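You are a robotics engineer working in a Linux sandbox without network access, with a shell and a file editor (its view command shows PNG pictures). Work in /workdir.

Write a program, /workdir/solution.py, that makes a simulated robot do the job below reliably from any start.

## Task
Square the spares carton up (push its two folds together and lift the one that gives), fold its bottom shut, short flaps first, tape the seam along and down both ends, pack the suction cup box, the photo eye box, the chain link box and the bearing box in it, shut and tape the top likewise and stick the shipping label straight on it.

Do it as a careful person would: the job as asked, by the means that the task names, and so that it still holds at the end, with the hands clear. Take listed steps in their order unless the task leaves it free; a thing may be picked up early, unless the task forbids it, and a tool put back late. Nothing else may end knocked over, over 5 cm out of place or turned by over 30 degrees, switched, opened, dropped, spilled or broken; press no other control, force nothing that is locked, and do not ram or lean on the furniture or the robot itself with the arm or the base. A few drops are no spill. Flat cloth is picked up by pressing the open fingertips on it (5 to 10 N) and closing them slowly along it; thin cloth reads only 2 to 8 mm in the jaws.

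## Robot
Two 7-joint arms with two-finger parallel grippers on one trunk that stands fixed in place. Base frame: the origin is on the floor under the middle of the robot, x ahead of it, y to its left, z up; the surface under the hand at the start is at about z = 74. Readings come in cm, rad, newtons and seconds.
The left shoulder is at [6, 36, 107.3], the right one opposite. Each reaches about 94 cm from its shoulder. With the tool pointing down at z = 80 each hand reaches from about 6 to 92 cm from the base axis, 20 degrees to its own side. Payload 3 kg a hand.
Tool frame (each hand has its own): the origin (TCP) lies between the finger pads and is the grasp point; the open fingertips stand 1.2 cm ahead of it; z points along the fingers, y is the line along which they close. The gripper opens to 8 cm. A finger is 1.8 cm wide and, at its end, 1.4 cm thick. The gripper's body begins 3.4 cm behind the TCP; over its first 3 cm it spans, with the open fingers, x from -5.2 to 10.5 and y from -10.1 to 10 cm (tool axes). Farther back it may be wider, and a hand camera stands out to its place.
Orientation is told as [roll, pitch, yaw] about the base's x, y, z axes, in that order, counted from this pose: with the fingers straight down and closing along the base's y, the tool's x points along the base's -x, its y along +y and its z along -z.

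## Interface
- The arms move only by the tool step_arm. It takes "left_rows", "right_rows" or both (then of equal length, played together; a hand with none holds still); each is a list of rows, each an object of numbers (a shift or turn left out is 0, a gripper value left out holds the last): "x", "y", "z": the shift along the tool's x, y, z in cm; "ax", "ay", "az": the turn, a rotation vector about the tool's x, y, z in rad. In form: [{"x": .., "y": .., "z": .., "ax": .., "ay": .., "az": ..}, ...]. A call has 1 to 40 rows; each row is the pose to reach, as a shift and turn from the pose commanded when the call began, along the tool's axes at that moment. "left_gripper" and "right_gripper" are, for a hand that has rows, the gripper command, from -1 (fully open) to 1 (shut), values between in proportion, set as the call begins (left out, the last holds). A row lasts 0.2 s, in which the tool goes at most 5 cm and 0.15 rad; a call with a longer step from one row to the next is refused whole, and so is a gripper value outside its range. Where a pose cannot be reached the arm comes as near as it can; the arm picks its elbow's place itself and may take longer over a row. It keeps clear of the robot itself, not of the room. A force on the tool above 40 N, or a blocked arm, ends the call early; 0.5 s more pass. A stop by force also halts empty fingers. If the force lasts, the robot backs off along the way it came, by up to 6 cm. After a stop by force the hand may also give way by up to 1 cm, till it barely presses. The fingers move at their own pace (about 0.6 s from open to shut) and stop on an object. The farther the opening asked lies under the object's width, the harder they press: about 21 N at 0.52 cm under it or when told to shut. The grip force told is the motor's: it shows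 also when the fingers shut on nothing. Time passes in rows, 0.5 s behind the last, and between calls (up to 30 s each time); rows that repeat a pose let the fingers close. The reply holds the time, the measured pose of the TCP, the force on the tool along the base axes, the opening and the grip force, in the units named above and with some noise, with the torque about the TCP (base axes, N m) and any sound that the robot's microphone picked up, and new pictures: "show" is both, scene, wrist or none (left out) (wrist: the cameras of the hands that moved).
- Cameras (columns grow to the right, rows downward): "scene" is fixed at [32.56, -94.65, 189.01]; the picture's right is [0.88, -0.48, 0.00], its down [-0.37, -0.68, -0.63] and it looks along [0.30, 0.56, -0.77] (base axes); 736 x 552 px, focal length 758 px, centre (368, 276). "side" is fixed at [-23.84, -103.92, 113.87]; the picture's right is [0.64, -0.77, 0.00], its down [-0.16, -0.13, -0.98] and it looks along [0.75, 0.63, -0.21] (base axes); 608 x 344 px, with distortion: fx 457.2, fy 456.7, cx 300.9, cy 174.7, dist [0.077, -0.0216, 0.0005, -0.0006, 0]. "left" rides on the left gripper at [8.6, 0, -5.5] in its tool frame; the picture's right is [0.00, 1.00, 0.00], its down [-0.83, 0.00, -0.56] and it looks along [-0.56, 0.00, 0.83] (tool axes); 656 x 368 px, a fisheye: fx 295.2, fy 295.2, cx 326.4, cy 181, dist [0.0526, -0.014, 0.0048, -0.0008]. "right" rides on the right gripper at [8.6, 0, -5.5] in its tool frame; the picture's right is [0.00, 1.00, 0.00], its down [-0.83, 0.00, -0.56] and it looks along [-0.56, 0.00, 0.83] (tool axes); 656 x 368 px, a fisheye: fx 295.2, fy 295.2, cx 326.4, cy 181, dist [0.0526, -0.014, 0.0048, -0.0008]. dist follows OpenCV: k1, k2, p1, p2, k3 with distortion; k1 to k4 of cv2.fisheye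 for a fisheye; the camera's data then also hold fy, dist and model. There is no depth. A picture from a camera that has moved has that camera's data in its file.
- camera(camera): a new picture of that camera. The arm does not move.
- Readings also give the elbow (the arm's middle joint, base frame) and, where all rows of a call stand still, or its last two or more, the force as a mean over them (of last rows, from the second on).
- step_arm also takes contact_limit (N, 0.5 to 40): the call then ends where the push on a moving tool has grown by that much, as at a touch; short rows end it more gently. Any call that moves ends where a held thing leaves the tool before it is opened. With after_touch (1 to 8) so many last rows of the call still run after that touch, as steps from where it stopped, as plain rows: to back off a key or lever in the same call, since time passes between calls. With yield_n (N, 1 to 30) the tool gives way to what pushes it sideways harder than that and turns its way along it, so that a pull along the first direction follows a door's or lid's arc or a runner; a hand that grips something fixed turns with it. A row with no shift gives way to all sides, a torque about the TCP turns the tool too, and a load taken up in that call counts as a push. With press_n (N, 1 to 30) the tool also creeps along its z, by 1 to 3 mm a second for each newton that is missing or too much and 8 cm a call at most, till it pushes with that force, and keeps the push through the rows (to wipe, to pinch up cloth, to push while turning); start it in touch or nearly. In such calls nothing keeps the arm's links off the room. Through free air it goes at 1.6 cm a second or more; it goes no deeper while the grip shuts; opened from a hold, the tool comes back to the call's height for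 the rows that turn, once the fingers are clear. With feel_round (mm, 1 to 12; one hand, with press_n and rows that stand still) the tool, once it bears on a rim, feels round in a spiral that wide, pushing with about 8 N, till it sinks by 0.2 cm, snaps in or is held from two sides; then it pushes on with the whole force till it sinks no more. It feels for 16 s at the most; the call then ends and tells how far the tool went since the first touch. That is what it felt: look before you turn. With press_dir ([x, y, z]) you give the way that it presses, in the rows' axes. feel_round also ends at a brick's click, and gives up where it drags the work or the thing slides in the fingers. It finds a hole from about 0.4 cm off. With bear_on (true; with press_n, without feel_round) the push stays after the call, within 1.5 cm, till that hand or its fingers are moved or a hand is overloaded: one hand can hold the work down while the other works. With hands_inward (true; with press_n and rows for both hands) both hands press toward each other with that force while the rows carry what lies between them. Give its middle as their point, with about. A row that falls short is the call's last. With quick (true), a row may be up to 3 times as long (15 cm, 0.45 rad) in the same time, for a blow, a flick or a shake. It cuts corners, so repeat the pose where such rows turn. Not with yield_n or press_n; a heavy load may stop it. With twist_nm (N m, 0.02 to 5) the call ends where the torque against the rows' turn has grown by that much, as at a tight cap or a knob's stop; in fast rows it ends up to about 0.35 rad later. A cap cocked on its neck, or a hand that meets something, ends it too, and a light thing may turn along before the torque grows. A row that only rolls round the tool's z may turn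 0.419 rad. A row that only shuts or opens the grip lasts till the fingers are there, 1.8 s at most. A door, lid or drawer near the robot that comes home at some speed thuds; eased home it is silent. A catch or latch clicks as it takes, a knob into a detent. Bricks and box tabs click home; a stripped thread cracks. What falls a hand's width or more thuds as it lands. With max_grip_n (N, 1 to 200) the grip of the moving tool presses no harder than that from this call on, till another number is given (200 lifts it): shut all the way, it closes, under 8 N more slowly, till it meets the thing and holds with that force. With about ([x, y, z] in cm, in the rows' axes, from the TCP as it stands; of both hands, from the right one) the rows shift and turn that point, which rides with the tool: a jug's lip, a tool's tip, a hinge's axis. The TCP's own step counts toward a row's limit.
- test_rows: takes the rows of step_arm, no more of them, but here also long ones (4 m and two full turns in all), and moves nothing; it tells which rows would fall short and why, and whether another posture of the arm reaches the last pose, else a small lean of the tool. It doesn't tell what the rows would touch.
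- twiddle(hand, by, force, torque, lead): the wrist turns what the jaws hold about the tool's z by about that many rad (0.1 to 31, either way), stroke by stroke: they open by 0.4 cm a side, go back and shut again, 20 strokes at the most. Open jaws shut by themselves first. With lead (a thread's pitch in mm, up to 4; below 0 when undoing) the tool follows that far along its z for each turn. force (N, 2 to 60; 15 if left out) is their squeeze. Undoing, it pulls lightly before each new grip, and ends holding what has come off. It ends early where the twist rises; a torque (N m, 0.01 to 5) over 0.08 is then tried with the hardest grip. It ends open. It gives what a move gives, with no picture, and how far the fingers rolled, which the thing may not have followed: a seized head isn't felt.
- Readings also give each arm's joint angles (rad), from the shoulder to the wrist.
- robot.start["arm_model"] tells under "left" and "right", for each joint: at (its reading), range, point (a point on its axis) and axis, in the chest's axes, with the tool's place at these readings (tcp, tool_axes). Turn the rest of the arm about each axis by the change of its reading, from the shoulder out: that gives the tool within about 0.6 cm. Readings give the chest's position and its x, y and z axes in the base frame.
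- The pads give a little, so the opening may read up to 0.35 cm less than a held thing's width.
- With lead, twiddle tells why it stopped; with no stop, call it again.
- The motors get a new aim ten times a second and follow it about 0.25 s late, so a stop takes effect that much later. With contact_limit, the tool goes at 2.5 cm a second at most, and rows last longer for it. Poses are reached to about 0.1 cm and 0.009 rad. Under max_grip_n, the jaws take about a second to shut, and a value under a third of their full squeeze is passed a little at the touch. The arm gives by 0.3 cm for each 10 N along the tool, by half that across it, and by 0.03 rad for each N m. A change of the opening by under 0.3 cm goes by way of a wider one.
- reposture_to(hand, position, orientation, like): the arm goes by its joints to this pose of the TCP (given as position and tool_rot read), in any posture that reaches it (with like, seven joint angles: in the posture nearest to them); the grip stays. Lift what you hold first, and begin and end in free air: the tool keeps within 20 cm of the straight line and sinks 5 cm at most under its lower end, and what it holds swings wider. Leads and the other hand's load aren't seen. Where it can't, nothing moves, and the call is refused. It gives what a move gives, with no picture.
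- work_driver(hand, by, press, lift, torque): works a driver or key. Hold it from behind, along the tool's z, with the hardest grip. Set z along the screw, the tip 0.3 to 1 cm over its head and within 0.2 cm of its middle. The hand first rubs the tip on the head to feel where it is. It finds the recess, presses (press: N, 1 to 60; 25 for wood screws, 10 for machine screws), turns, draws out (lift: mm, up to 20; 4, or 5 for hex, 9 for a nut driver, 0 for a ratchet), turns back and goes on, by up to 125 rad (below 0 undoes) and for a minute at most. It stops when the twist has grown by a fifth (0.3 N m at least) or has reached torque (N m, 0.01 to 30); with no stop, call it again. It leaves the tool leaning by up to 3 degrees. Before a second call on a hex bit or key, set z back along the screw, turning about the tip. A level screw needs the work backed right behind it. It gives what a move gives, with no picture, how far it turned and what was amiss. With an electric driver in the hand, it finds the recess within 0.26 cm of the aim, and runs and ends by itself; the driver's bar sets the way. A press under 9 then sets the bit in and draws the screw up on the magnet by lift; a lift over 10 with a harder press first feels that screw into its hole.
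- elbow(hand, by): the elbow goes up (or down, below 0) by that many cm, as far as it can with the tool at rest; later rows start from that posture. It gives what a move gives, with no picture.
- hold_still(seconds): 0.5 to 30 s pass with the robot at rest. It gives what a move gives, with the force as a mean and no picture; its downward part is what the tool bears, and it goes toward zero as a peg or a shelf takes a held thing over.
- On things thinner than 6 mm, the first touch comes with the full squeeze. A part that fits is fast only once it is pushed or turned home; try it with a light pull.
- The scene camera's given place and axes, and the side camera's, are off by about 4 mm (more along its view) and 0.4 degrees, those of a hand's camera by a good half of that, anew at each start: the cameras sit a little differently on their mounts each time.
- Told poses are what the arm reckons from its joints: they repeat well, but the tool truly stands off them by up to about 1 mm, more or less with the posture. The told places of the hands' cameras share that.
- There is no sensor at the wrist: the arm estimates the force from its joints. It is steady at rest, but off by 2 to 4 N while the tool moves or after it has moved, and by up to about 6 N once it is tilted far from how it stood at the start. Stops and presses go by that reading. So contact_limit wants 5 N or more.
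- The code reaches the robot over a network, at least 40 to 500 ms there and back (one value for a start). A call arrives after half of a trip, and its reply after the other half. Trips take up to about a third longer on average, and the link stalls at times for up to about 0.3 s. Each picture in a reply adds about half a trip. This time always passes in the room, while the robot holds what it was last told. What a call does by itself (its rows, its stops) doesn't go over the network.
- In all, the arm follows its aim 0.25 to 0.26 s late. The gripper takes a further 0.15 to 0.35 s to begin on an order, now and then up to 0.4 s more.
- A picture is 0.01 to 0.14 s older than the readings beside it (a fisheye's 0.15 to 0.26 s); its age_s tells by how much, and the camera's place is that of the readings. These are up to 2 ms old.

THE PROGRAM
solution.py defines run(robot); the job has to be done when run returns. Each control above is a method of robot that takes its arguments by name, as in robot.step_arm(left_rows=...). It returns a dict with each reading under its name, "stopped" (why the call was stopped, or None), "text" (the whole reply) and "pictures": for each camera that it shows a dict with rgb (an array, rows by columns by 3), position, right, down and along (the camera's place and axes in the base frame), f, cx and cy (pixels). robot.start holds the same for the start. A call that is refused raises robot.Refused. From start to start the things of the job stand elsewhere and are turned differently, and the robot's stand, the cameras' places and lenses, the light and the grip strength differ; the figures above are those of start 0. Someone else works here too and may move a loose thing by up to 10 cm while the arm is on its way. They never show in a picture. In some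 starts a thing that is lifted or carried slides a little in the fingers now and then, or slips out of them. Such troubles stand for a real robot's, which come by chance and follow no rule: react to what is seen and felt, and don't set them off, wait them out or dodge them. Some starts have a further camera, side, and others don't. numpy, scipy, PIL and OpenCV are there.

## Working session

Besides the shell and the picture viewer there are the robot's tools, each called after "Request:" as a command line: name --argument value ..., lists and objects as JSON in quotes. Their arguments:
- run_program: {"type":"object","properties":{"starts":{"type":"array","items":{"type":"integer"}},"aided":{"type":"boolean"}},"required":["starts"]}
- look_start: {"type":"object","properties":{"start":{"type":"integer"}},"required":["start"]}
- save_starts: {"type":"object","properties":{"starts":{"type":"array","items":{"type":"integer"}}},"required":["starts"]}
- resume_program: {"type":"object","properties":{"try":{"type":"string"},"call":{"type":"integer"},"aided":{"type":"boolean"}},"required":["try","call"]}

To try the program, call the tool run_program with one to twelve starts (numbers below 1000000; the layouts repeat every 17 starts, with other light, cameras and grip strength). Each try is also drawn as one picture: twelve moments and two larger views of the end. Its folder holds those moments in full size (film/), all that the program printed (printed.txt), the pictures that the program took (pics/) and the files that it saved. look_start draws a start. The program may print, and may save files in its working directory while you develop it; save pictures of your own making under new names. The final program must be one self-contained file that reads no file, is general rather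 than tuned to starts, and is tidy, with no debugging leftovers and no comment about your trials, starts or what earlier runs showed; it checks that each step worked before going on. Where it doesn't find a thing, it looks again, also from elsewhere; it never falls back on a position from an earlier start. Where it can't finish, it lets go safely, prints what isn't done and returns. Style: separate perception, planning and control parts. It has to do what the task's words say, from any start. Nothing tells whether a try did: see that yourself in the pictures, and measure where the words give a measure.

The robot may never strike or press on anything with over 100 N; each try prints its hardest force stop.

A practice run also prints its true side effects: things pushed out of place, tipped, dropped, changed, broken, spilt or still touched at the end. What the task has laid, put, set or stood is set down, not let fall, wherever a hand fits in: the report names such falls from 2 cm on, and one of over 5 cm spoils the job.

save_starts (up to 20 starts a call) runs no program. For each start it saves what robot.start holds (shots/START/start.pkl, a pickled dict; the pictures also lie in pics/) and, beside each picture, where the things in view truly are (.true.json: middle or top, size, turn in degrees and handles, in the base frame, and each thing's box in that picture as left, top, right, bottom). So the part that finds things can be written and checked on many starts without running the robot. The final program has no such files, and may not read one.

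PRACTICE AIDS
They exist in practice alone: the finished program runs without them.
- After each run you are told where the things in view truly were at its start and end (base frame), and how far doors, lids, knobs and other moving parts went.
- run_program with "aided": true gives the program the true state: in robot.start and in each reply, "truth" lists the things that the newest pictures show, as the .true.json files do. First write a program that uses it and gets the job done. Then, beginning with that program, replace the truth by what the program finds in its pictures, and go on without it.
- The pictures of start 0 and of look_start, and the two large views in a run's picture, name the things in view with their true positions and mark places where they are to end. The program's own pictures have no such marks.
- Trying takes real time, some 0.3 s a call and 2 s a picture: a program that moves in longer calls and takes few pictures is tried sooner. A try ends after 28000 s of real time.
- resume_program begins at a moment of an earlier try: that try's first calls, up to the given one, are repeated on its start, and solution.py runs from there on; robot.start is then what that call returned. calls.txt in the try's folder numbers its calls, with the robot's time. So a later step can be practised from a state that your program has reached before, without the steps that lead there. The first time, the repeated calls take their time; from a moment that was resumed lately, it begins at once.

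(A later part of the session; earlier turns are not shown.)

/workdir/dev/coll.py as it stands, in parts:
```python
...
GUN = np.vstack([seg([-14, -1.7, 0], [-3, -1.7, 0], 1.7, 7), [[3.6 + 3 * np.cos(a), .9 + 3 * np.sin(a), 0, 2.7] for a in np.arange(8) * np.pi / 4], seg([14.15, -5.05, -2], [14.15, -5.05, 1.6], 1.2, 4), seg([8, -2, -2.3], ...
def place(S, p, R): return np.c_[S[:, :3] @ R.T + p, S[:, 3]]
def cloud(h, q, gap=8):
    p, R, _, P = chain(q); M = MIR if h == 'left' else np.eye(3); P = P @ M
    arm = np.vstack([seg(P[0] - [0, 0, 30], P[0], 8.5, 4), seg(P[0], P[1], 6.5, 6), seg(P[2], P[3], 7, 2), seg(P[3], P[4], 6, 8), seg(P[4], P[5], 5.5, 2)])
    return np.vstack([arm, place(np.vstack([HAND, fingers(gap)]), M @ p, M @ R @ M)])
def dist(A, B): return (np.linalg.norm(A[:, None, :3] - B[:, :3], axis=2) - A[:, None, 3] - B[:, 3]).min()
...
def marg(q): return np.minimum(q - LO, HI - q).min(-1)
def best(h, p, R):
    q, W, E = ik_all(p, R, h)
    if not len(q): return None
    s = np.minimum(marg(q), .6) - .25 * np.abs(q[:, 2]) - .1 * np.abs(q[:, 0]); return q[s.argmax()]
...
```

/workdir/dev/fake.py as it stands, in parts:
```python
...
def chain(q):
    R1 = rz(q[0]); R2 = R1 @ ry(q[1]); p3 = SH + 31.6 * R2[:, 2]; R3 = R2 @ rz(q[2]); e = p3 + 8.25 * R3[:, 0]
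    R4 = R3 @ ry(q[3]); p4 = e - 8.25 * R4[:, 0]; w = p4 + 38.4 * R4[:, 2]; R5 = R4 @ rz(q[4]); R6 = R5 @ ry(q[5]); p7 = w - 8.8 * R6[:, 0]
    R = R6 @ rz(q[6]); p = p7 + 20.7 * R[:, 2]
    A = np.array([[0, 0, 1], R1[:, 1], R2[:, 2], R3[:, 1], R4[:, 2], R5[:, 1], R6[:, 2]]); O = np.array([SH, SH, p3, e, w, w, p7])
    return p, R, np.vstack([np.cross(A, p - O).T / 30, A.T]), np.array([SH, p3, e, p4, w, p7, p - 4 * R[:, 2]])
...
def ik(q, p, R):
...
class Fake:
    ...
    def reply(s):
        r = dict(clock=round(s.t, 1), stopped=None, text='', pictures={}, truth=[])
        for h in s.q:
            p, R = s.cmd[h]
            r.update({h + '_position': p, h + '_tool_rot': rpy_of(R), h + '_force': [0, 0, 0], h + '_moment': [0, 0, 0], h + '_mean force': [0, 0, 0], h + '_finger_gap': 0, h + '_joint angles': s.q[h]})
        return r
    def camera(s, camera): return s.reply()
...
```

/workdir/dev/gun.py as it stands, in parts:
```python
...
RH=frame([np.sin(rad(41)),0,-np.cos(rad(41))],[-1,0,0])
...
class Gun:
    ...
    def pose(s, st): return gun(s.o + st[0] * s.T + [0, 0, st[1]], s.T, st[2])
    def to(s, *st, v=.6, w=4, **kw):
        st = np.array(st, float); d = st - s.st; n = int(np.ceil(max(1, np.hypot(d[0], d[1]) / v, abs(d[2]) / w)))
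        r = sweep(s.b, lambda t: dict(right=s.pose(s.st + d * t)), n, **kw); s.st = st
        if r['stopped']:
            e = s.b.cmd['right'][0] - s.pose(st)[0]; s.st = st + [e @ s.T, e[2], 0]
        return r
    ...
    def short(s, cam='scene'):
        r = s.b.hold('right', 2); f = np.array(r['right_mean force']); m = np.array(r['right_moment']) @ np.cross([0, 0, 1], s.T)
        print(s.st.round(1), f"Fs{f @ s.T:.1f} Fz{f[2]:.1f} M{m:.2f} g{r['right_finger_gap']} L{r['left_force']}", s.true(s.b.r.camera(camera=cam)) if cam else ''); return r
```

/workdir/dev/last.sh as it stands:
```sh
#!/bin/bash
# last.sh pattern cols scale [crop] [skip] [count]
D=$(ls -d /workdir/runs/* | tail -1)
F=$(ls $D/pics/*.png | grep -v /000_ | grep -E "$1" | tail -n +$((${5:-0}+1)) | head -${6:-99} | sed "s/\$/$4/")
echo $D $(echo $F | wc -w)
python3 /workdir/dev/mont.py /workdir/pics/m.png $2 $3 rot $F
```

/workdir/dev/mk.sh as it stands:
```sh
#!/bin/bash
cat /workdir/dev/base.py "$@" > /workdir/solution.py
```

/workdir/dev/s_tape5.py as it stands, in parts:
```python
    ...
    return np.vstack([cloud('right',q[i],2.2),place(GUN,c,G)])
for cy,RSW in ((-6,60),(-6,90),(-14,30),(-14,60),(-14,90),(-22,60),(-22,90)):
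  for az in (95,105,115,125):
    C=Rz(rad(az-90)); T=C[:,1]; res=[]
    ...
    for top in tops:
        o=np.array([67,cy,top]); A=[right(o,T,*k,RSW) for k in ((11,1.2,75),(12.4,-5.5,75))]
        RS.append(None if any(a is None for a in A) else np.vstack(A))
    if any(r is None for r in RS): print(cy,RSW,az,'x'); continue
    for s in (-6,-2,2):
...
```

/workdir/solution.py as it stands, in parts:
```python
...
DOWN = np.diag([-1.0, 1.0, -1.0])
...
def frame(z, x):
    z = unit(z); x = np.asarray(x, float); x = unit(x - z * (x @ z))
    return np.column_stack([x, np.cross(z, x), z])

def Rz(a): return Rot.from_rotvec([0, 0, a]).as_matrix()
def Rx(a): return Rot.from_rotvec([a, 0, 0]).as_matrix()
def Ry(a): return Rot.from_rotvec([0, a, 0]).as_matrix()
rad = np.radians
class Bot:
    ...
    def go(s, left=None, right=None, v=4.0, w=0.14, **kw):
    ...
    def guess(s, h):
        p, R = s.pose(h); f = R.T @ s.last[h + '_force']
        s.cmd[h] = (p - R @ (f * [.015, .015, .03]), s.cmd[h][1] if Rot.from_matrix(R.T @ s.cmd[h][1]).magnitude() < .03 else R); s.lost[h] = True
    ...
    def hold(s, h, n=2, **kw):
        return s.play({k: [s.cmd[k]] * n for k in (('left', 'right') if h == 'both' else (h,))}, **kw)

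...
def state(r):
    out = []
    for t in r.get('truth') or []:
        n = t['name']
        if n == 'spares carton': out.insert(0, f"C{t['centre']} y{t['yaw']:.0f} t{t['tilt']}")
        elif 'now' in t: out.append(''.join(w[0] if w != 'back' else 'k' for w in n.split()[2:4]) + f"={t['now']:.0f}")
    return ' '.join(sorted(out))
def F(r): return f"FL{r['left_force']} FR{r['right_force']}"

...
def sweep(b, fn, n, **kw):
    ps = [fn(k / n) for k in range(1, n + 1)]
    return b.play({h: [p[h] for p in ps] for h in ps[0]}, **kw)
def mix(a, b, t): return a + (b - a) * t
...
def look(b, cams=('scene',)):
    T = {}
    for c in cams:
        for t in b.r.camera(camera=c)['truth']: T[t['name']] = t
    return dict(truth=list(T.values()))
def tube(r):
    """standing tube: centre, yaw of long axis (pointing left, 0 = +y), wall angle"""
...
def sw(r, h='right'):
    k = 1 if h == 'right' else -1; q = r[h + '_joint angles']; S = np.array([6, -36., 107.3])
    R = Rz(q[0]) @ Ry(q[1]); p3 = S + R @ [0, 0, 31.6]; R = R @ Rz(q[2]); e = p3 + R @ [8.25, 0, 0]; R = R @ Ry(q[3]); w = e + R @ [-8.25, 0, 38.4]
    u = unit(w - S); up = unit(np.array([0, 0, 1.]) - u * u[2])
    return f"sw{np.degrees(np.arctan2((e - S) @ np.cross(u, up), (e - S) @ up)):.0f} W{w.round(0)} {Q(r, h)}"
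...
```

```bash
cd /workdir/dev; python3 - <<'E'
s=open('s_tape5.py').read()
s=s.replace("for cy,RSW in ((-6,60),(-6,90),(-14,30),(-14,60),(-14,90),(-22,60),(-22,90)):\n  for az in (95,105,115,125):","for cy,RSW,PP in ((-14,0,90),(-14,50,82),(-14,50,90),(-20,50,82),(-20,50,90)):\n  for az in (115,125,135,145):")
s=s.replace("((11,1.2,75),(12.4,-5.5,75))","((11,1.2,PP),(12.4,-5.5,PP))").replace("[67,","[66,")
s=s.replace("print(cy,RSW,az,","print(cy,RSW,PP,az,")
open('s_tape5.py','w').write(s)
E
time python3 s_tape5.py; grep -h -i -o "STOPPED.*" ../runs/029_start11/printed.txt; python3 - <<'E'
import pickle
s=pickle.load(open('/workdir/shots/0/start.pkl','rb')); print(s.keys()); print(s['arm_model']['right'].keys())
import glob
for f in sorted(glob.glob('/workdir/runs/03[01]_*/survey.pkl'),key=lambda f:int(f.split('start')[1].split('/')[0])):
    P,T=pickle.load(open(f,'rb'))
    g=lambda n:('%5.0f %4.0f %4.0f'%(*T[n]['centre'][:2],T[n]['yaw']) if n in T else ' '*15)
    print(f.split('start')[1][:2],'|'.join(g(n) for n in ('spares carton','red tape gun','shipping label','suction cup box','photo eye box','chain link box','bearing box')))
E
```

```text
-14 0 90 115 [d4.3 sw20 s2 az90 l25 c-90] [d4.3 sw25 s2 az90 l10 c-90] [d3.4 sw29 s-2 az60 l25 c0]
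-14 0 90 125 [d4.9 sw27 s2 az120 l10 c-90] [d4.8 sw23 s2 az90 l10 c-90] [d4.5 sw21 s2 az90 l25 c-90]
-14 0 90 135 [d4.9 sw6 s2 az120 l10 c-90] [d4.8 sw24 s-2 az60 l25 c-90] [d4.8 sw3 s2 az90 l10 c-90]
-14 0 90 145 [d4.9 sw18 s-2 az60 l25 c-90] [d4.9 sw11 s2 az120 l10 c-90] [d4.8 sw6 s2 az90 l10 c-90]
-14 50 82 115 [d4.4 sw25 s2 az90 l10 c-90] [d2.8 sw20 s2 az120 l10 c90] [d2.8 sw23 s2 az120 l10 c0]
-14 50 82 125 [d4.9 sw27 s2 az120 l10 c-90] [d4.8 sw23 s2 az90 l10 c-90] [d4.4 sw21 s-2 az60 l10 c90]
-14 50 82 135 [d4.9 sw6 s2 az120 l10 c-90] [d4.8 sw3 s2 az90 l10 c-90] [d4.5 sw17 s2 az90 l25 c-90]
-14 50 82 145 [d4.9 sw11 s2 az120 l10 c-90] [d4.8 sw9 s2 az90 l10 c-90] [d4.5 sw5 s2 az90 l25 c-90]
-14 50 90 115 [d4.9 sw26 s2 az120 l10 c-90] [d4.8 sw25 s2 az90 l10 c-90] [d4.3 sw31 s-2 az60 l10 c0]
-14 50 90 125 [d4.9 sw27 s2 az120 l10 c-90] [d4.8 sw23 s2 az90 l10 c-90] [d4.4 sw40 s-2 az60 l10 c90]
-14 50 90 135 [d4.9 sw6 s2 az120 l10 c-90] [d4.8 sw24 s-2 az60 l25 c-90] [d4.8 sw3 s2 az90 l10 c-90]
-14 50 90 145 [d4.9 sw18 s-2 az60 l25 c-90] [d4.9 sw11 s2 az120 l10 c-90] [d4.8 sw6 s2 az90 l10 c-90]
-20 50 82 115 [d2.2 sw23 s2 az60 l10 c90] [d1.9 sw26 s2 az60 l10 c0] [d1.2 sw32 s2 az60 l25 c90]
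-20 50 82 125 [d2.2 sw11 s2 az60 l10 c90] [d1.9 sw13 s2 az60 l10 c0] [d1.2 sw19 s2 az60 l25 c90]
-20 50 82 135 [d2.2 sw13 s2 az60 l10 c90] [d2.0 sw16 s2 az60 l25 c-90] [d1.9 sw2 s2 az60 l10 c0]
-20 50 82 145 [d2.0 sw10 s2 az60 l25 c-90] [d1.4 sw6 s2 az60 l40 c-90] [d1.2 sw34 s2 az60 l25 c90]
-20 50 90 115 [d2.6 sw23 s2 az60 l10 c90] [d2.1 sw26 s2 az60 l10 c0] [d1.6 sw21 s2 az60 l25 c90]
-20 50 90 125 [d2.6 sw1 s2 az60 l10 c90] [d2.1 sw13 s2 az60 l10 c0] [d1.6 sw26 s2 az60 l25 c90]
-20 50 90 135 [d3.4 sw16 s2 az60 l25 c-90] [d2.6 sw13 s2 az60 l10 c90] [d2.1 sw2 s2 az60 l10 c0]
-20 50 90 145 [d3.6 sw10 s2 az60 l25 c-90] [d2.7 sw6 s2 az60 l40 c-90] [d1.6 sw34 s2 az60 l25 c90]
STOPPED stopped in row 8 (right hand): the arm was blocked (forearm on the robot's body); the commanded pose is now th
dict_keys(['stopped', 'text', 'clock', 'left_position', 'left_tool_rot', 'left_force', 'left_moment', 'left_finger_gap', 'left_grasp_force', 'left_joint angles', 'left_elbow', 'right_position', 'right_tool_rot', 'right_force', 'right_moment', 'right_finger_gap', 'right_grasp_force', 'right_joint angles', 'right_elbow', 'chest position', 'chest axes', 'pictures', 'arm_model'])
dict_keys(['at', 'range', 'point', 'axis', 'slides', 'tcp', 'tool_axes'])
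0/    76  -24 -109|   81  -66   33|   89    1 -103|   76   -4 -122|   73    9   73|   63    9    4|   83   18  -81
1/    68  -17  -92|   77  -52   21|   85    0  -98|   62    9   61|   62   30    2|   72   14  -84|   72   25  -92
2/    74  -22  -78|   77  -66   15|   91   -9  -88|   62   -4   -5|   69    6 -162|   79   -4  -15|   83    5  -12
3/    72  -33  -95|   86  -63   26|   84   -5  -96|   60   -4 -122|   62   15 -163|   70  -11 -137|   69   -1 -164
4/    65  -32  -77|   80  -68   30|   87    4  -92|   62   -3   52|   77  -10  -20|   67   15   35|   78    1   12
5/    69  -14  -90|   86  -53   32|   87    4  -68|   65    4  -78|   66   29   75|   75    4   11|   74   21  172
6/    68  -36  -94|   74  -70   16|   86   -7 -100|   94  -25   33|   66   -2  112|   75  -16 -135|   64  -13  -52
7/    72  -34  -90|   75  -76   10|   86   -9  -90|   76   -7 -112|   80    4 -114|   73  -17  -27|   88  -20   85
8/    72  -30  -90|   75  -71   10|   86   -4  -90|   64  -15  179|   59    2  -64|   73  -11   48|   74   -3  -14
9/    68  -17  -64|   86  -53  -12|   89   14  -87|   68   23   84|   62   22   85|   71    8  150|   78   23   38
10    69  -26  -84|   79  -65    8|   90    3 -117|   71   -3 -108|   73   20 -110|   91  -12   51|   58   -9  -30
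11    66  -13  -81|   86  -56    4|   89   13 -115|   63   10    8|   76    9   68|   61   21   42|   90  -11   54
12    69  -21  -80|   86  -57   34|   89   12 -107|   66   -3  -90|   79    3 -105|   69   21   32|   70   12  -33
13    76  -32  -86|   80  -65   10|   87    2  -77|   75   -8  171|   72   13 -175|   65    3  175|   65   -7  134
14    69  -34  -76|   84  -64    7|   78   -6  -94|   72    7   14|   67   -4  -66|   66   15    3|   68  -14 -126
15    72  -34  -90|   75  -76   10|   86   -9  -90|   62  -14  -87|   77   -3  131|   90  -26  -20|   77  -17   97
16    71  -15  -71|   84  -58   34|   90    9 -121|   64    6  101|   74   14  -53|   86   22    9|   77   32   -7
real	0m7.681s
user	0m7.434s
sys	0m0.088s
```

```bash
cd /workdir; sed -n '/^def ends/,/^def run/p' runs/027_start11/solution.py | head -n -1 >> dev/fold.py; sed -n '/^def sw(/,/^def run/p' dev/e.py | head -n -1 >> dev/gun.py
cat >> dev/gun.py <<'E'
def lhold(o, A, s, lean, up):
    R = Rz(A) @ Rx(rad(-lean)) @ frame([0, 0, -1], [0, 1, 0])
    return o + Rz(A) @ [0, s, up] - R @ [.9, 0, 1.2], R
E
cat > dev/e.py <<'E'
def run(robot):
    b = Bot(robot); c = np.array([64.95, -14.45, 86.6]); A = rad(59)
    b.guess('left')
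    b.go(left=(b.cmd['left'][0] + [0, 0, 10], b.cmd['left'][1]), v=1.5)
    b.go(**ends(c, A, 1.5, 8)); b.go(**ends(c, A, 1.5, 0), v=2); r = b.go(**ends(c, A, -.25, 0), v=.4); print(F(r))
    c1 = np.array([65.6, -16.2, 86.6]); A1 = rad(30)
    r = sweep(b, lambda t: ends(mix(c, c1, t) + [0, 0, min(.6, 6 * t, 6 - 6 * t)], mix(A, A1, t), -.25), 14); print(F(r))
    b.go(**ends(c1, A1, 2, 0), v=.5); r = b.go(**ends(c1, A1, 3, 16), v=2)
    r = look(b); print(state(r)); c, A, _ = tube(r); C = Rz(A); print(c); o = c + [0, 0, 5.25]
    b.go(right=(np.array([70, -50, 100.]), Ry(rad(-25)) @ DOWN))
    b.go(left=lhold(o, A, 5, 25, 8)); r = b.go(left=lhold(o, A, 5, 25, -.8), v=.6); print(F(r))
    G = Rz(rad(4)); cg = np.array([86.3, -56.2, 76.9]); T = C @ [0, 1, 0]
    b.go(right=(cg + G @ pg + [0, 0, 8], G @ RG), right_gripper=-.3)
    b.go(right=(cg + G @ pg, G @ RG), v=1.5); b.hold('right', 4, right_gripper=1)
    b.go(right=(cg + G @ pg + [0, 0, 22], G @ RG), v=2)
    g = Gun(b, T, [-16, -5, -45]); g.o = o; r = b.go(right=g.pose(g.st), v=2, w=.1); print(sw(r))
    g.short()
E
bash dev/mk.sh dev/fold.py dev/gun.py dev/e.py
```

```text
(no output)
```

Request:
resume_program --try "027_start11" --call 64 --aided true

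```text
start 11: the program ran to its end; ended at 232 s after 18 calls; force stops 0; side effects: spares carton back bottom is still touched; spares carton front bottom is still touched; spares gun is still touched; picture: runs/033_start11/film.png
truly, at the start (base frame, cm): spares carton middle [65.8, -13.3, 74.2], turned -81.0 degrees; suction cup box middle [63.2, 10.0, 75.8], turned 8.0 degrees; spares carton inside top [61.4, -14.0, 81.8], turned -81.0 degrees; photo eye box middle [76.2, 8.7, 75.5], turned 68.0 degrees; chain link box middle [61.4, 20.9, 75.3], turned 42.0 degrees; bearing box middle [90.1, -10.8, 75.7], turned 54.0 degrees; shipping label middle [88.7, 12.9, 81.5], turned -115.0 degrees; spares carton back bottom flap middle [59.4, -29.5, 75.1], turned to 0.0 degrees (shut 90.0, open 0.0); spares carton right bottom flap middle [60.3, -32.9, 74.4], turned to -0.0 degrees (shut 90.0, open 0.0); spares carton back wall middle [68.1, -28.1, 75.1], turned to 178.0 degrees (shut 90.0, open 0.0); spares carton right wall middle [68.7, -31.5, 74.4], turned to 2.0 degrees (shut 90.0, open 0.0); spares carton front bottom flap middle [57.0, -14.6, 74.2], turned to 0.0 degrees (shut 90.0, open 0.0); spares carton back top flap middle [76.9, -26.7, 75.1], turned to 0.0 degrees (shut 90.0, open 0.0); spares carton right top flap middle [77.1, -30.2, 74.4], turned to -0.0 degrees (shut 90.0, open 0.0); spares carton left bottom flap middle [56.9, -11.1, 74.8], turned to 0.0 degrees (shut 90.0, open 0.0); spares carton left wall middle [65.2, -9.8, 74.8], turned to 2.0 degrees (shut 90.0, open 0.0)
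truly, at the end (base frame, cm): spares carton middle [59.5, -19.9, 86.6], turned -60.0 degrees; suction cup box middle [63.2, 10.0, 75.8], turned 8.0 degrees; spares carton inside top [66.1, -16.0, 91.1], turned -60.0 degrees; photo eye box middle [76.2, 8.7, 75.5], turned 68.0 degrees; chain link box middle [61.4, 20.9, 75.3], turned 42.0 degrees; bearing box middle [90.1, -10.8, 75.7], turned 54.0 degrees; shipping label middle [88.7, 12.9, 81.5], turned -115.0 degrees; spares carton left bottom flap middle [62.4, -9.7, 91.3], turned to 89.6 degrees (shut 90.0, open 0.0); spares carton back bottom flap middle [69.4, -14.1, 91.8], turned to 89.0 degrees (shut 90.0, open 0.0); spares carton front bottom flap middle [62.8, -18.0, 91.8], turned to 89.2 degrees (shut 90.0, open 0.0); spares carton left wall middle [60.4, -6.4, 86.6], turned to 89.9 degrees (shut 90.0, open 0.0); red tape gun middle [81.5, -41.3, 93.2], turned 119.0 degrees; spares carton back wall middle [72.7, -12.1, 86.6], turned to 90.1 degrees (shut 90.0, open 0.0); spares carton right bottom flap middle [69.8, -22.4, 91.3], turned to 89.6 degrees (shut 90.0, open 0.0); spares carton left top flap middle [60.4, -6.3, 78.1], turned to -1.2 degrees (shut 90.0, open 0.0); spares carton right wall middle [71.8, -25.7, 86.6], turned to 89.9 degrees (shut 90.0, open 0.0)
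truly, parts that move: spares carton back bottom flap turns from 90 (shut) to 0 (open) degrees: 0 at the start, 0 to 89 on the way, 89 at the end; spares carton right bottom flap turns from 90 (shut) to 0 (open) degrees: -0 at the start, -0 to 89.6 on the way, 89.6 at the end; spares carton back wall turns from 90 (shut) to 0 (open) degrees: 178 at the start, 90.1 to 178 on the way, 90.1 at the end; spares carton right wall turns from 90 (shut) to 0 (open) degrees: 2 at the start, 2 to 89.9 on the way, 89.9 at the end; spares carton front bottom flap turns from 90 (shut) to 0 (open) degrees: 0 at the start, 0 to 89.2 on the way, 89.2 at the end; spares carton back top flap turns from 90 (shut) to 0 (open) degrees: 0 at the start, 0 to 1.1 on the way, 1 at the end; spares carton right top flap turns from 90 (shut) to 0 (open) degrees: -0 at the start, -0 to 0.6 on the way, 0.6 at the end; spares carton left bottom flap turns from 90 (shut) to 0 (open) degrees: 0 at the start, 0 to 89.6 on the way, 89.6 at the end
FL[-5.0, 3.2, -0.2] FR[2.7, -3.7, -1.5]
FL[-3.1, 3.6, -0.7] FR[0.2, -2.6, -0.1]
C[59.4, -19.9, 86.6] y-59 t90 fb=45 ft=1 kb=49 kt=1 kw=90 lb=87 lt=-1 lw=90 rb=87 rt=1 rw=90
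[ 65.99461048 -15.98337164  86.6       ]
FL[0.3, 2.2, 13.7] FR[-2.0, -1.5, -3.5]
sw86 W[ 67. -58. 106.] [-1.1, 1.54, 1.52, 1.37, -0.55, 0.89, -3.43]
[-16.  -5. -45.] Fs1.3 Fz-7.5 M0.15 g2.21 L[-0.7, 1.3, 11.5] true[-16.1  -5.1] p-45
```

```bash
cd /workdir; cat > dev/e.py <<'E'
def run(robot):
    b = Bot(robot); o = np.array([66.1, -16.0, 91.85]); A = rad(30); C = Rz(A); T = C[:, 1]
    b.cmd['left'] = lhold(o, A, 5, 25, -.8)
    g = Gun(b, T, [-16, -5, -45]); g.o = o
    g.to(-13, -4, -45); g.to(-11.8, -4, -45, v=.2); g.short()
    g.to(-11.8, 0, -45, v=.3); g.short()
    g.to(-12.8, -.7, -45, v=.3); g.short(None)
    g.to(-12.6, 1.4, -30); g.to(-10.6, 1.6, 9); g.short()
    g.to(-10.6, .85, 9, v=.2); g.short()
    g.to(-4, .85, 9, v=.4); g.short()
    b.go(left=lhold(o, A, 5, 25, 8), v=1.5); b.go(left=(np.array([48, 45, 115.]), b.cmd['left'][1])); g.short()
    r = robot.elbow(hand='right', by=-20); print(sw(r)); b.last = r; g.short(None)
    g.to(-4, 1.7, 9); g.to(-2.5, 1.7, 9); g.to(-2.5, .85, 9, v=.2); g.short(None)
    g.to(1, .85, 9, v=.4); g.short(None)
    g.to(10.6, .85, 9, v=.4); g.short()
    g.to(10.6, 1.6, 9); g.to(12.6, 1.4, 70); r = g.to(13, -1, 85); print(sw(r)); g.short()
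    r = robot.elbow(hand='right', by=-15); print(sw(r)); b.last = r
E
bash dev/mk.sh dev/fold.py dev/gun.py dev/e.py
```

```text
(no output)
```

Request:
resume_program --try "033_start11" --call 82 --aided true

```text
start 11: the program ran to its end; ended at 291 s after 40 calls; force stops 0; side effects: spares gun is still touched; picture: runs/034_start11/film.png
truly, at the start (base frame, cm): spares carton middle [65.8, -13.3, 74.2], turned -81.0 degrees; suction cup box middle [63.2, 10.0, 75.8], turned 8.0 degrees; spares carton inside top [61.4, -14.0, 81.8], turned -81.0 degrees; photo eye box middle [76.2, 8.7, 75.5], turned 68.0 degrees; chain link box middle [61.4, 20.9, 75.3], turned 42.0 degrees; bearing box middle [90.1, -10.8, 75.7], turned 54.0 degrees; shipping label middle [88.7, 12.9, 81.5], turned -115.0 degrees; spares carton back bottom flap middle [59.4, -29.5, 75.1], turned to 0.0 degrees (shut 90.0, open 0.0); spares carton right bottom flap middle [60.3, -32.9, 74.4], turned to -0.0 degrees (shut 90.0, open 0.0); spares carton back wall middle [68.1, -28.1, 75.1], turned to 178.0 degrees (shut 90.0, open 0.0); spares carton right wall middle [68.7, -31.5, 74.4], turned to 2.0 degrees (shut 90.0, open 0.0); spares carton front bottom flap middle [57.0, -14.6, 74.2], turned to 0.0 degrees (shut 90.0, open 0.0); spares carton back top flap middle [76.9, -26.7, 75.1], turned to 0.0 degrees (shut 90.0, open 0.0); spares carton right top flap middle [77.1, -30.2, 74.4], turned to -0.0 degrees (shut 90.0, open 0.0); spares carton left bottom flap middle [56.9, -11.1, 74.8], turned to 0.0 degrees (shut 90.0, open 0.0); spares carton left wall middle [65.2, -9.8, 74.8], turned to 2.0 degrees (shut 90.0, open 0.0)
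truly, at the end (base frame, cm): spares carton middle [59.4, -19.9, 86.6], turned -60.0 degrees; suction cup box middle [63.2, 10.0, 75.8], turned 8.0 degrees; spares carton inside top [66.0, -16.1, 91.1], turned -60.0 degrees; photo eye box middle [76.2, 8.7, 75.5], turned 68.0 degrees; chain link box middle [61.4, 20.9, 75.3], turned 42.0 degrees; bearing box middle [90.1, -10.8, 75.7], turned 54.0 degrees; shipping label middle [88.7, 12.9, 81.5], turned -115.0 degrees; red tape gun middle [52.9, 6.9, 96.9], turned -59.0 degrees; spares carton left wall middle [60.4, -6.4, 86.6], turned to 89.9 degrees (shut 90.0, open 0.0); spares carton left bottom flap middle [62.3, -9.7, 91.3], turned to 90.0 degrees (shut 90.0, open 0.0); spares carton left top flap middle [60.3, -6.3, 78.2], turned to -1.1 degrees (shut 90.0, open 0.0); spares carton front bottom flap middle [62.7, -18.0, 91.7], turned to 90.3 degrees (shut 90.0, open 0.0); spares carton back bottom flap middle [69.4, -14.1, 91.7], turned to 90.3 degrees (shut 90.0, open 0.0); spares carton back wall middle [72.7, -12.2, 86.6], turned to 90.1 degrees (shut 90.0, open 0.0); spares carton front top flap middle [59.5, -19.9, 77.8], turned to 1.4 degrees (shut 90.0, open 0.0); spares carton back top flap middle [72.6, -12.2, 77.8], turned to 0.5 degrees (shut 90.0, open 0.0)
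truly, parts that move: spares carton back bottom flap turns from 90 (shut) to 0 (open) degrees: 0 at the start, 0 to 90.3 on the way, 90.3 at the end; spares carton right bottom flap turns from 90 (shut) to 0 (open) degrees: -0 at the start, -0 to 90 on the way, 90 at the end; spares carton back wall turns from 90 (shut) to 0 (open) degrees: 178 at the start, 90.1 to 178 on the way, 90.1 at the end; spares carton right wall turns from 90 (shut) to 0 (open) degrees: 2 at the start, 2 to 89.9 on the way, 89.9 at the end; spares carton front bottom flap turns from 90 (shut) to 0 (open) degrees: 0 at the start, 0 to 90.3 on the way, 90.3 at the end; spares carton back top flap turns from 90 (shut) to 0 (open) degrees: 0 at the start, 0 to 0.5 on the way, 0.5 at the end; spares carton right top flap turns from 90 (shut) to 0 (open) degrees: -0 at the start, -0 to 0.6 on the way, 0.6 at the end; spares carton left bottom flap turns from 90 (shut) to 0 (open) degrees: 0 at the start, 0 to 90 on the way, 90 at the end
  > rip [-11.8  -4.  -45. ] Fs-2.6 Fz-6.6 M0.61 g2.24 L[-0.5, 1.0, 11.4] true[-12.5  -4.6] p-43
[-11.8   0.  -45. ] Fs-1.1 Fz-7.1 M0.80 g2.24 L[0.5, 1.4, 11.7] true[-12.5  -0.9] p-42
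[-12.8  -0.7 -45. ] Fs0.4 Fz-7.3 M0.01 g2.24 L[0.8, 1.9, 12.3] 
[-10.6   1.6   9. ] Fs1.0 Fz-6.6 M-0.12 g2.21 L[1.1, 2.0, 10.9] true[-10.6   1.4] p9
  > snap, rip [-10.6   0.8   9. ] Fs0.8 Fz5.4 M0.09 g2.21 L[1.4, 1.1, 9.7] true[-10.8   1.2] p9
  > rip, rip [-4.   0.8  9. ] Fs0.0 Fz8.0 M0.33 g2.21 L[1.7, 2.0, 9.6] true[-4.4  1.1] p10
[-4.   0.8  9. ] Fs0.4 Fz7.9 M0.20 g2.21 L[0.2, 1.1, 0.0] true[-4.2  1.2] p9
sw87 W[ 52. -33. 123.] [-1.15, 1.4, 1.86, 2.13, -1.83, 1.04, -2.6]
[-4.   0.8  9. ] Fs0.4 Fz5.9 M0.25 g2.21 L[0.9, 1.0, -0.4] 
  > rip [-2.5  0.8  9. ] Fs1.2 Fz4.7 M0.13 g2.21 L[-0.3, 2.1, -1.4] 
  > rip [1.  0.8 9. ] Fs-0.1 Fz5.4 M0.10 g2.21 L[1.1, 0.2, -1.9] 
  > rip, rip, rip [10.6  0.8  9. ] Fs-0.1 Fz8.5 M0.15 g2.21 L[1.2, -0.3, -2.6] true[10.5  1.3] p9
sw43 W[ 28.  11. 103.] [0.24, 0.91, 1.05, 2.01, -2.25, 1.92, -2.33]
[13. -1. 85.] Fs2.6 Fz-6.1 M-0.35 g2.21 L[1.5, 0.9, -1.3] true[13.  -1.4] p84
sw77 W[ 27.   9. 100.] [0.01, 1.42, 1.35, 2.07, -2.84, 2.2, -2.7]
```

```bash
cd /workdir; ls runs/034_start11/pics | head -30; cat dev/mont.py | head -20; bash dev/last.sh scene 3 2.0 @220,230,440,420
```

```text
117_scene.json
117_scene.png
121_scene.json
121_scene.png
124_scene.json
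124_scene.png
130_scene.json
130_scene.png
133_scene.json
133_scene.png
136_scene.json
136_scene.png
140_scene.json
140_scene.png
152_scene.json
152_scene.png
157_scene.json
157_scene.png
import sys
from PIL import Image, ImageDraw
# usage: mont.py out cols scale [rot] files...
out, cols, sc = sys.argv[1], int(sys.argv[2]), float(sys.argv[3])
fs = sys.argv[4:]
rot = False
if fs[0] == 'rot': rot = True; fs = fs[1:]
ims = []
for f in fs:
    crop = None
    if '@' in f:
        f, c = f.split('@'); crop = tuple(map(int, c.split(',')))
    im = Image.open(f).convert('RGB')
    if crop: im = im.crop(crop)
    if rot and ('left' in f or 'right' in f): im = im.rotate(180)
    im = im.resize((int(im.width * sc), int(im.height * sc)), Image.LANCZOS)
    ImageDraw.Draw(im).text((2, 2), f.split('/')[-1][:-4], fill=(255, 255, 0))
    ims.append(im)
w = max(i.width for i in ims)
rows = [ims[i:i + cols] for i in range(0, len(ims), cols)]
/workdir/runs/034_start11 9
```

View /workdir/pics/m.png

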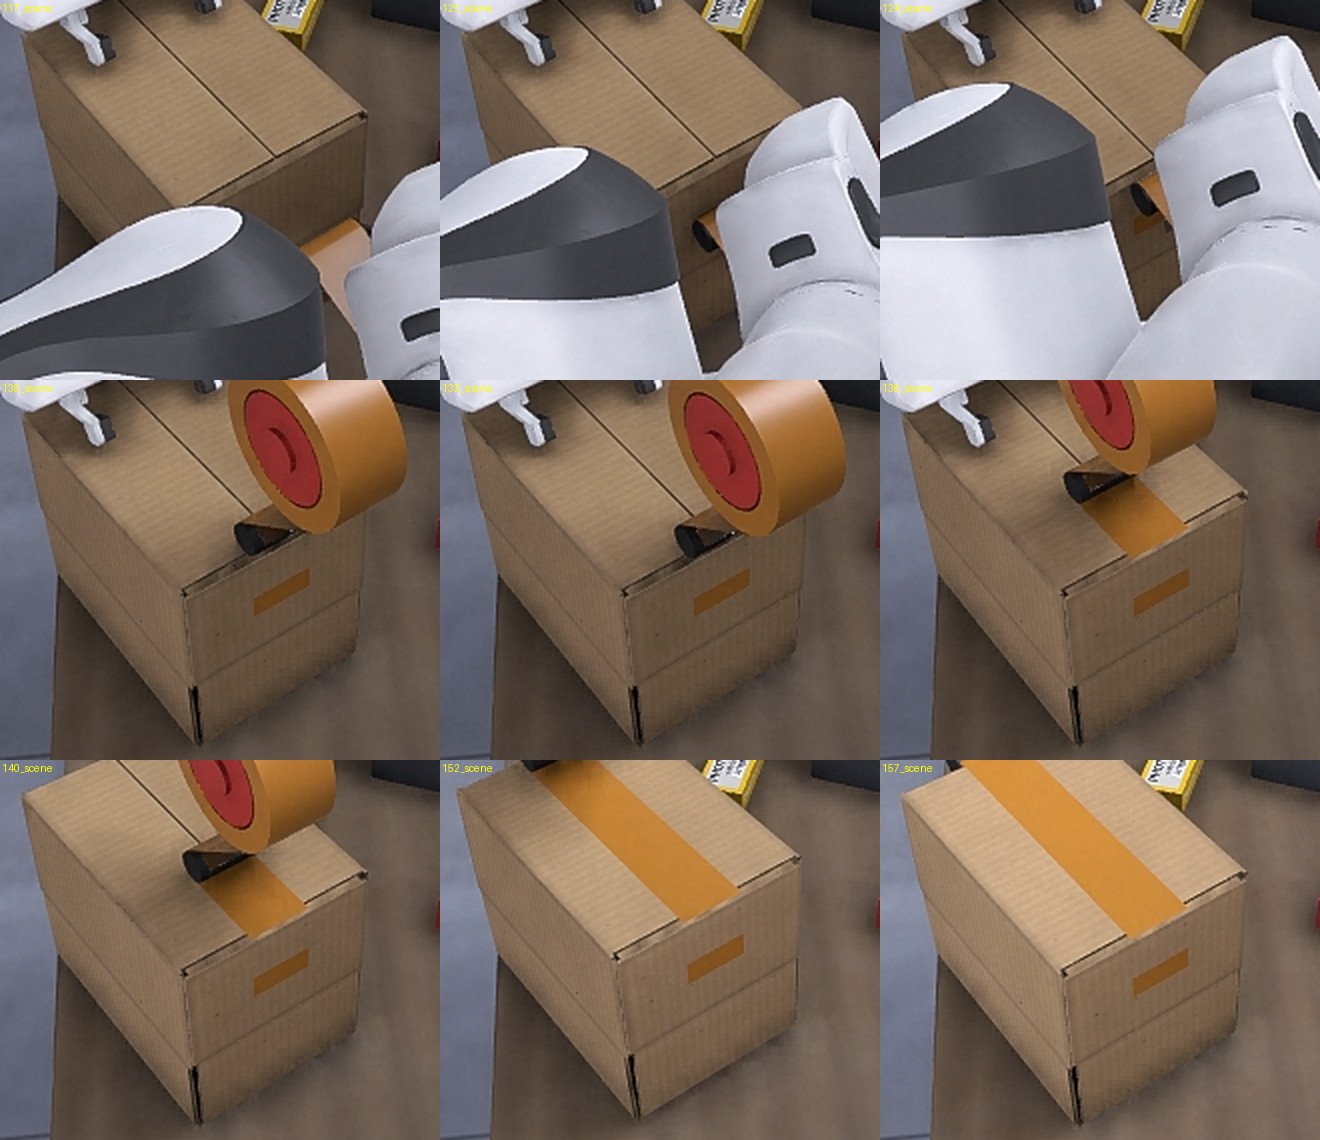

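```bash
cd /workdir; cat > dev/e.py <<'E'
def run(robot):
    b = Bot(robot); o = np.array([66.1, -16.0, 91.85]); A = rad(30); C = Rz(A); T = C[:, 1]
    b.cmd['left'] = lhold(o, A, 5, 25, -.8)
    g = Gun(b, T, [-16, -5, -45]); g.o = o
    g.to(-13, -4.5, -55); g.short(None); g.to(-11.5, -3.8, -55, v=.2); g.short()
    g.to(-11.5, -2, -55, v=.3); g.short()
    r = g.to(-11.5, .7, -55, v=.3); g.short(); print(sw(r))
    g.to(-12.8, -.7, -55, v=.3); g.short(None)
    g.to(-12.6, 1.4, -30); g.to(-10.7, 1.6, 9); g.short()
    g.to(-10.7, .9, 9, v=.2); g.short(None)
    g.to(-4, .9, 9, v=.4); g.short()
    b.go(left=lhold(o, A, 5, 25, 8), v=1.5); b.go(left=(np.array([48, 45, 120.]), b.cmd['left'][1]))
    r = robot.elbow(hand='right', by=-20); print(sw(r)); b.last = r
    g.to(10.8, .9, 9, v=.6); g.short(None)
    g.to(10.8, 1.7, 9); g.to(12.8, 1.6, 70); r = g.to(13, -.6, 85); print(sw(r)); g.short()
    b.go(left=(np.array([62, 18, 122.]), b.cmd['left'][1])); b.go(left=lhold(o, A, 0, 15, 16)); r = b.go(left=lhold(o, A, 0, 15, -.7), v=1.5); print(sw(r, 'left'))
    g.to(12.2, -.6, 85, v=.2); g.short()
    g.to(12.2, -5.5, 85, v=.3); g.short(); robot.camera(camera='side')
    g.to(12.8, -5.5, 85, v=.3)
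    b.go(left=lhold(o, A, 0, 15, 16)); b.go(left=(np.array([62, 18, 122.]), b.cmd['left'][1])); b.go(left=(np.array([48, 45, 120.]), b.cmd['left'][1])); b.heard = ''
    for p in (60, 52, 48, 44, 40, 36, 32, 28, 20):
        g.to(12.9 + max(0, 46 - p) * .05, -5.5, p, v=.3); g.short(None)
        if 'snap' in b.heard: break
    robot.camera(camera='side')
    g.to(17, -5, 50); g.short(None); g.to(17, 15, 20); g.short(); robot.camera(camera='left'); robot.camera(camera='side')
E
cat > dev/t4.py <<'E'
from coll import *
import fake, sys
exec(open('/workdir/solution.py').read())
class FK(fake.Fake):
    def elbow(s, hand, by):
        q = s.q[hand]; p, R = fake.chain(q)[:2]; z = fake.chain(q)[3][2][2] + by
        for i in range(200):
            n = np.linalg.svd(fake.chain(q)[2])[2][-1] * .03; e = lambda q: abs(fake.chain(q)[3][2][2] - z)
            q2 = min((q + n, q - n), key=e)
            if e(q2) >= e(q) - 1e-3 or marg(q2) < .02: break
            q = fake.ik(q2, p, R)[0]
        s.q[hand] = q; return s.reply()
    def step_arm(s, **kw):
        r = super().step_arm(**kw); p, R = s.cmd['right']; G = R @ RH.T
        print('   clear %.1f' % dist(cloud('left', s.q['left']), np.vstack([cloud('right', s.q['right']), place(GUN, p - G @ pg, G)])), end=''); return r
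f = FK(best('left', *lhold(np.array([66.1, -16.0, 91.85]), rad(30), 5, 25, -.8)), [-1.1, 1.54, 1.52, 1.37, -0.55, 0.89, -3.43])
Gun.short = lambda s, c=None: None
run(f)
E
bash dev/mk.sh dev/fold.py dev/gun.py dev/e.py; cd dev; python3 t4.py
```

```text
  [run:241] d41 r m0.19(q7) w64.4 dq0.04
   clear 16.3  [run:241] d40 r m0.18(q7) w64.2 dq0.01
   clear 14.7  [run:242] d40 r m0.20(q7) w63.2 dq0.00
   clear 14.3  [run:243] d40 r m0.22(q7) w63.2 dq0.00
   clear 13.7sw81 W[ 65. -57. 108.] [-1.15, 1.45, 1.47, 1.47, -0.3, 0.86, -3.4]
  [run:244] d40 r m0.22(q7) w64.1 dq0.01
   clear 15.5  [run:245] d38 r m0.23(q7) w63.4 dq0.06
   clear 14.5   clear 9.4   clear 9.1   clear 3.3   clear 0.7   clear 55.0sw80 W[ 52. -33. 123.] [-1.18, 1.29, 1.82, 2.13, -1.77, 0.94, -2.57]
   clear 41.6   clear 41.5   clear 16.5   clear 13.4sw39 W[ 28.  11. 104.] [0.28, 0.84, 0.99, 2.0, -2.19, 1.87, -2.31]
   clear 13.4   clear 6.7   clear 2.1sw-2 W[ 57.   7. 110.] [0.74, 0.84, -0.05, 1.25, 0.17, 0.81, -0.44]
   clear 2.0   clear 2.7   clear 2.7   clear 7.1   clear 14.0   clear 14.0   clear 19.5   clear 23.0   clear 25.0   clear 27.1   clear 28.7   clear 30.2   clear 31.8   clear 33.3   clear 35.7   clear 20.1   clear 30.6
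```

Request:
resume_program --try "033_start11" --call 82 --aided true

```text
start 11: the program ran to its end; ended at 340 s after 72 calls; force stops 0; side effects: spares gun is still touched; picture: runs/035_start11/film.png
truly, at the start (base frame, cm): spares carton middle [65.8, -13.3, 74.2], turned -81.0 degrees; suction cup box middle [63.2, 10.0, 75.8], turned 8.0 degrees; spares carton inside top [61.4, -14.0, 81.8], turned -81.0 degrees; photo eye box middle [76.2, 8.7, 75.5], turned 68.0 degrees; chain link box middle [61.4, 20.9, 75.3], turned 42.0 degrees; bearing box middle [90.1, -10.8, 75.7], turned 54.0 degrees; shipping label middle [88.7, 12.9, 81.5], turned -115.0 degrees; spares carton back bottom flap middle [59.4, -29.5, 75.1], turned to 0.0 degrees (shut 90.0, open 0.0); spares carton right bottom flap middle [60.3, -32.9, 74.4], turned to -0.0 degrees (shut 90.0, open 0.0); spares carton back wall middle [68.1, -28.1, 75.1], turned to 178.0 degrees (shut 90.0, open 0.0); spares carton right wall middle [68.7, -31.5, 74.4], turned to 2.0 degrees (shut 90.0, open 0.0); spares carton front bottom flap middle [57.0, -14.6, 74.2], turned to 0.0 degrees (shut 90.0, open 0.0); spares carton back top flap middle [76.9, -26.7, 75.1], turned to 0.0 degrees (shut 90.0, open 0.0); spares carton right top flap middle [77.1, -30.2, 74.4], turned to -0.0 degrees (shut 90.0, open 0.0); spares carton left bottom flap middle [56.9, -11.1, 74.8], turned to 0.0 degrees (shut 90.0, open 0.0); spares carton left wall middle [65.2, -9.8, 74.8], turned to 2.0 degrees (shut 90.0, open 0.0)
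truly, at the end (base frame, cm): spares carton middle [59.7, -20.4, 86.6], turned -60.0 degrees; suction cup box middle [63.2, 10.0, 75.8], turned 8.0 degrees; spares carton inside top [66.4, -16.5, 91.1], turned -60.0 degrees; photo eye box middle [76.2, 8.7, 75.5], turned 68.0 degrees; chain link box middle [61.4, 20.9, 75.3], turned 42.0 degrees; bearing box middle [90.1, -10.8, 75.7], turned 54.0 degrees; shipping label middle [88.7, 12.9, 81.5], turned -115.0 degrees; red tape gun middle [57.6, -1.3, 121.5], turned -59.0 degrees; spares carton left bottom flap middle [62.6, -10.2, 91.3], turned to 90.0 degrees (shut 90.0, open 0.0); spares carton front bottom flap middle [63.0, -18.5, 91.7], turned to 90.3 degrees (shut 90.0, open 0.0); spares carton back bottom flap middle [69.7, -14.6, 91.7], turned to 90.3 degrees (shut 90.0, open 0.0); spares carton left wall middle [60.7, -6.9, 86.6], turned to 89.9 degrees (shut 90.0, open 0.0)
truly, parts that move: spares carton back bottom flap turns from 90 (shut) to 0 (open) degrees: 0 at the start, 0 to 90.3 on the way, 90.3 at the end; spares carton right bottom flap turns from 90 (shut) to 0 (open) degrees: -0 at the start, -0 to 90 on the way, 90 at the end; spares carton back wall turns from 90 (shut) to 0 (open) degrees: 178 at the start, 90.1 to 178 on the way, 90.1 at the end; spares carton right wall turns from 90 (shut) to 0 (open) degrees: 2 at the start, 2 to 89.9 on the way, 89.9 at the end; spares carton front bottom flap turns from 90 (shut) to 0 (open) degrees: 0 at the start, 0 to 90.3 on the way, 90.3 at the end; spares carton back top flap turns from 90 (shut) to 0 (open) degrees: 0 at the start, 0 to 0.9 on the way, 0.9 at the end; spares carton right top flap turns from 90 (shut) to 0 (open) degrees: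 -0 at the start, -0 to 0.6 on the way, 0.6 at the end; spares carton left bottom flap turns from 90 (shut) to 0 (open) degrees: 0 at the start, 0 to 90 on the way, 90 at the end
[-13.   -4.5 -55. ] Fs1.7 Fz-5.7 M0.24 g2.21 L[-0.9, 0.9, 12.0] 
  > rip [-11.5  -3.8 -55. ] Fs-5.7 Fz-5.9 M0.82 g2.26 L[-0.4, 1.9, 10.8] true[-12.5  -5. ] p-52
[-11.5  -2.  -55. ] Fs-0.7 Fz-7.1 M0.76 g2.31 L[0.3, 2.1, 11.8] true[-12.5  -3.5] p-51
  > rip, rip [-11.5   0.7 -55. ] Fs-3.1 Fz-7.4 M0.60 g2.31 L[0.7, 3.4, 12.5] true[-12.6  -1. ] p-50
sw86 W[ 65. -58. 108.] [-1.15, 1.52, 1.53, 1.46, -0.43, 0.88, -3.35]
[-12.8  -0.7 -55. ] Fs0.6 Fz-6.1 M0.10 g2.31 L[1.3, 2.6, 11.7] 
[-10.7   1.6   9. ] Fs1.5 Fz-6.0 M-0.15 g2.21 L[-0.6, 2.2, 12.0] true[-10.7   1.3] p9
  > rip [-10.7   0.9   9. ] Fs-1.1 Fz-2.5 M0.73 g2.21 L[0.9, 1.9, 10.5] 
  > rip [-4.   0.9  9. ] Fs-1.7 Fz4.4 M0.43 g2.52 L[0.7, 1.0, 11.5] true[-7.6  1.1] p18
sw82 W[ 52. -33. 123.] [-1.17, 1.33, 1.84, 2.13, -1.79, 0.98, -2.58]
  > rip, rip, rip, rip [10.8  0.9  9. ] Fs-0.6 Fz7.5 M0.13 g2.21 L[-0.3, 0.7, -0.1] 
sw40 W[ 28.  11. 104.] [0.26, 0.86, 1.01, 2.01, -2.21, 1.88, -2.31]
[13.  -0.6 85. ] Fs0.8 Fz-7.2 M-0.30 g2.21 L[0.7, 0.7, -1.4] true[12.8 -0.9] p85
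sw7 W[ 57.   6. 111.] [0.59, 0.83, 0.16, 1.27, -0.04, 0.8, -0.32]
  > rip [12.2 -0.6 85. ] Fs8.2 Fz-7.5 M-0.29 g2.21 L[2.5, -1.6, 8.3] true[12.4 -1. ] p84
  > rip, rip [12.2 -5.5 85. ] Fs7.0 Fz-6.4 M-0.50 g2.21 L[2.6, -2.2, 8.6] true[12.4 -6.1] p84
[12.9 -5.5 60. ] Fs2.1 Fz-6.0 M-0.20 g2.21 L[1.5, -1.3, -0.6] 
[12.9 -5.5 52. ] Fs1.4 Fz-6.0 M-0.16 g2.21 L[1.2, 1.9, -0.2] 
[12.9 -5.5 48. ] Fs0.9 Fz-6.4 M-0.02 g2.21 L[0.5, 0.7, -1.2] 
[13.  -5.5 44. ] Fs1.5 Fz-7.0 M-0.24 g2.21 L[0.9, 1.7, -0.6] 
[13.2 -5.5 40. ] Fs3.0 Fz-7.5 M0.03 g2.21 L[0.5, 1.2, -1.4] 
[13.4 -5.5 36. ] Fs1.2 Fz-7.3 M-0.13 g2.21 L[0.0, 1.5, -1.1] 
[13.6 -5.5 32. ] Fs1.3 Fz-5.1 M-0.04 g2.21 L[0.7, 1.5, -0.9] 
[13.8 -5.5 28. ] Fs2.1 Fz-5.8 M-0.01 g2.21 L[-1.0, 0.9, -2.2] 
[14.2 -5.5 20. ] Fs0.7 Fz-6.0 M-0.12 g2.21 L[0.8, 1.2, -1.3] 
[17. -5. 50.] Fs1.0 Fz-6.9 M-0.23 g2.21 L[1.6, 1.0, -0.9] 
  > snap [17. 15. 20.] Fs1.6 Fz-6.4 M0.01 g2.21 L[0.1, 0.3, 0.2] true[17.1 14.6] p19
```

```bash
cd /workdir; D=runs/035_start11/pics; ls $D/*.png | xargs -n1 basename | tr '\n' ' '; python3 dev/mont.py pics/m.png 2 1 rot $(ls $D/*.png | tail -3) $(ls $D/*side.png | head -1)
```

```text
118_scene.png 123_scene.png 126_scene.png 129_scene.png 135_scene.png 140_scene.png 151_scene.png 157_scene.png 160_scene.png 161_side.png 185_side.png 191_scene.png 192_left.png 193_side.png 
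```

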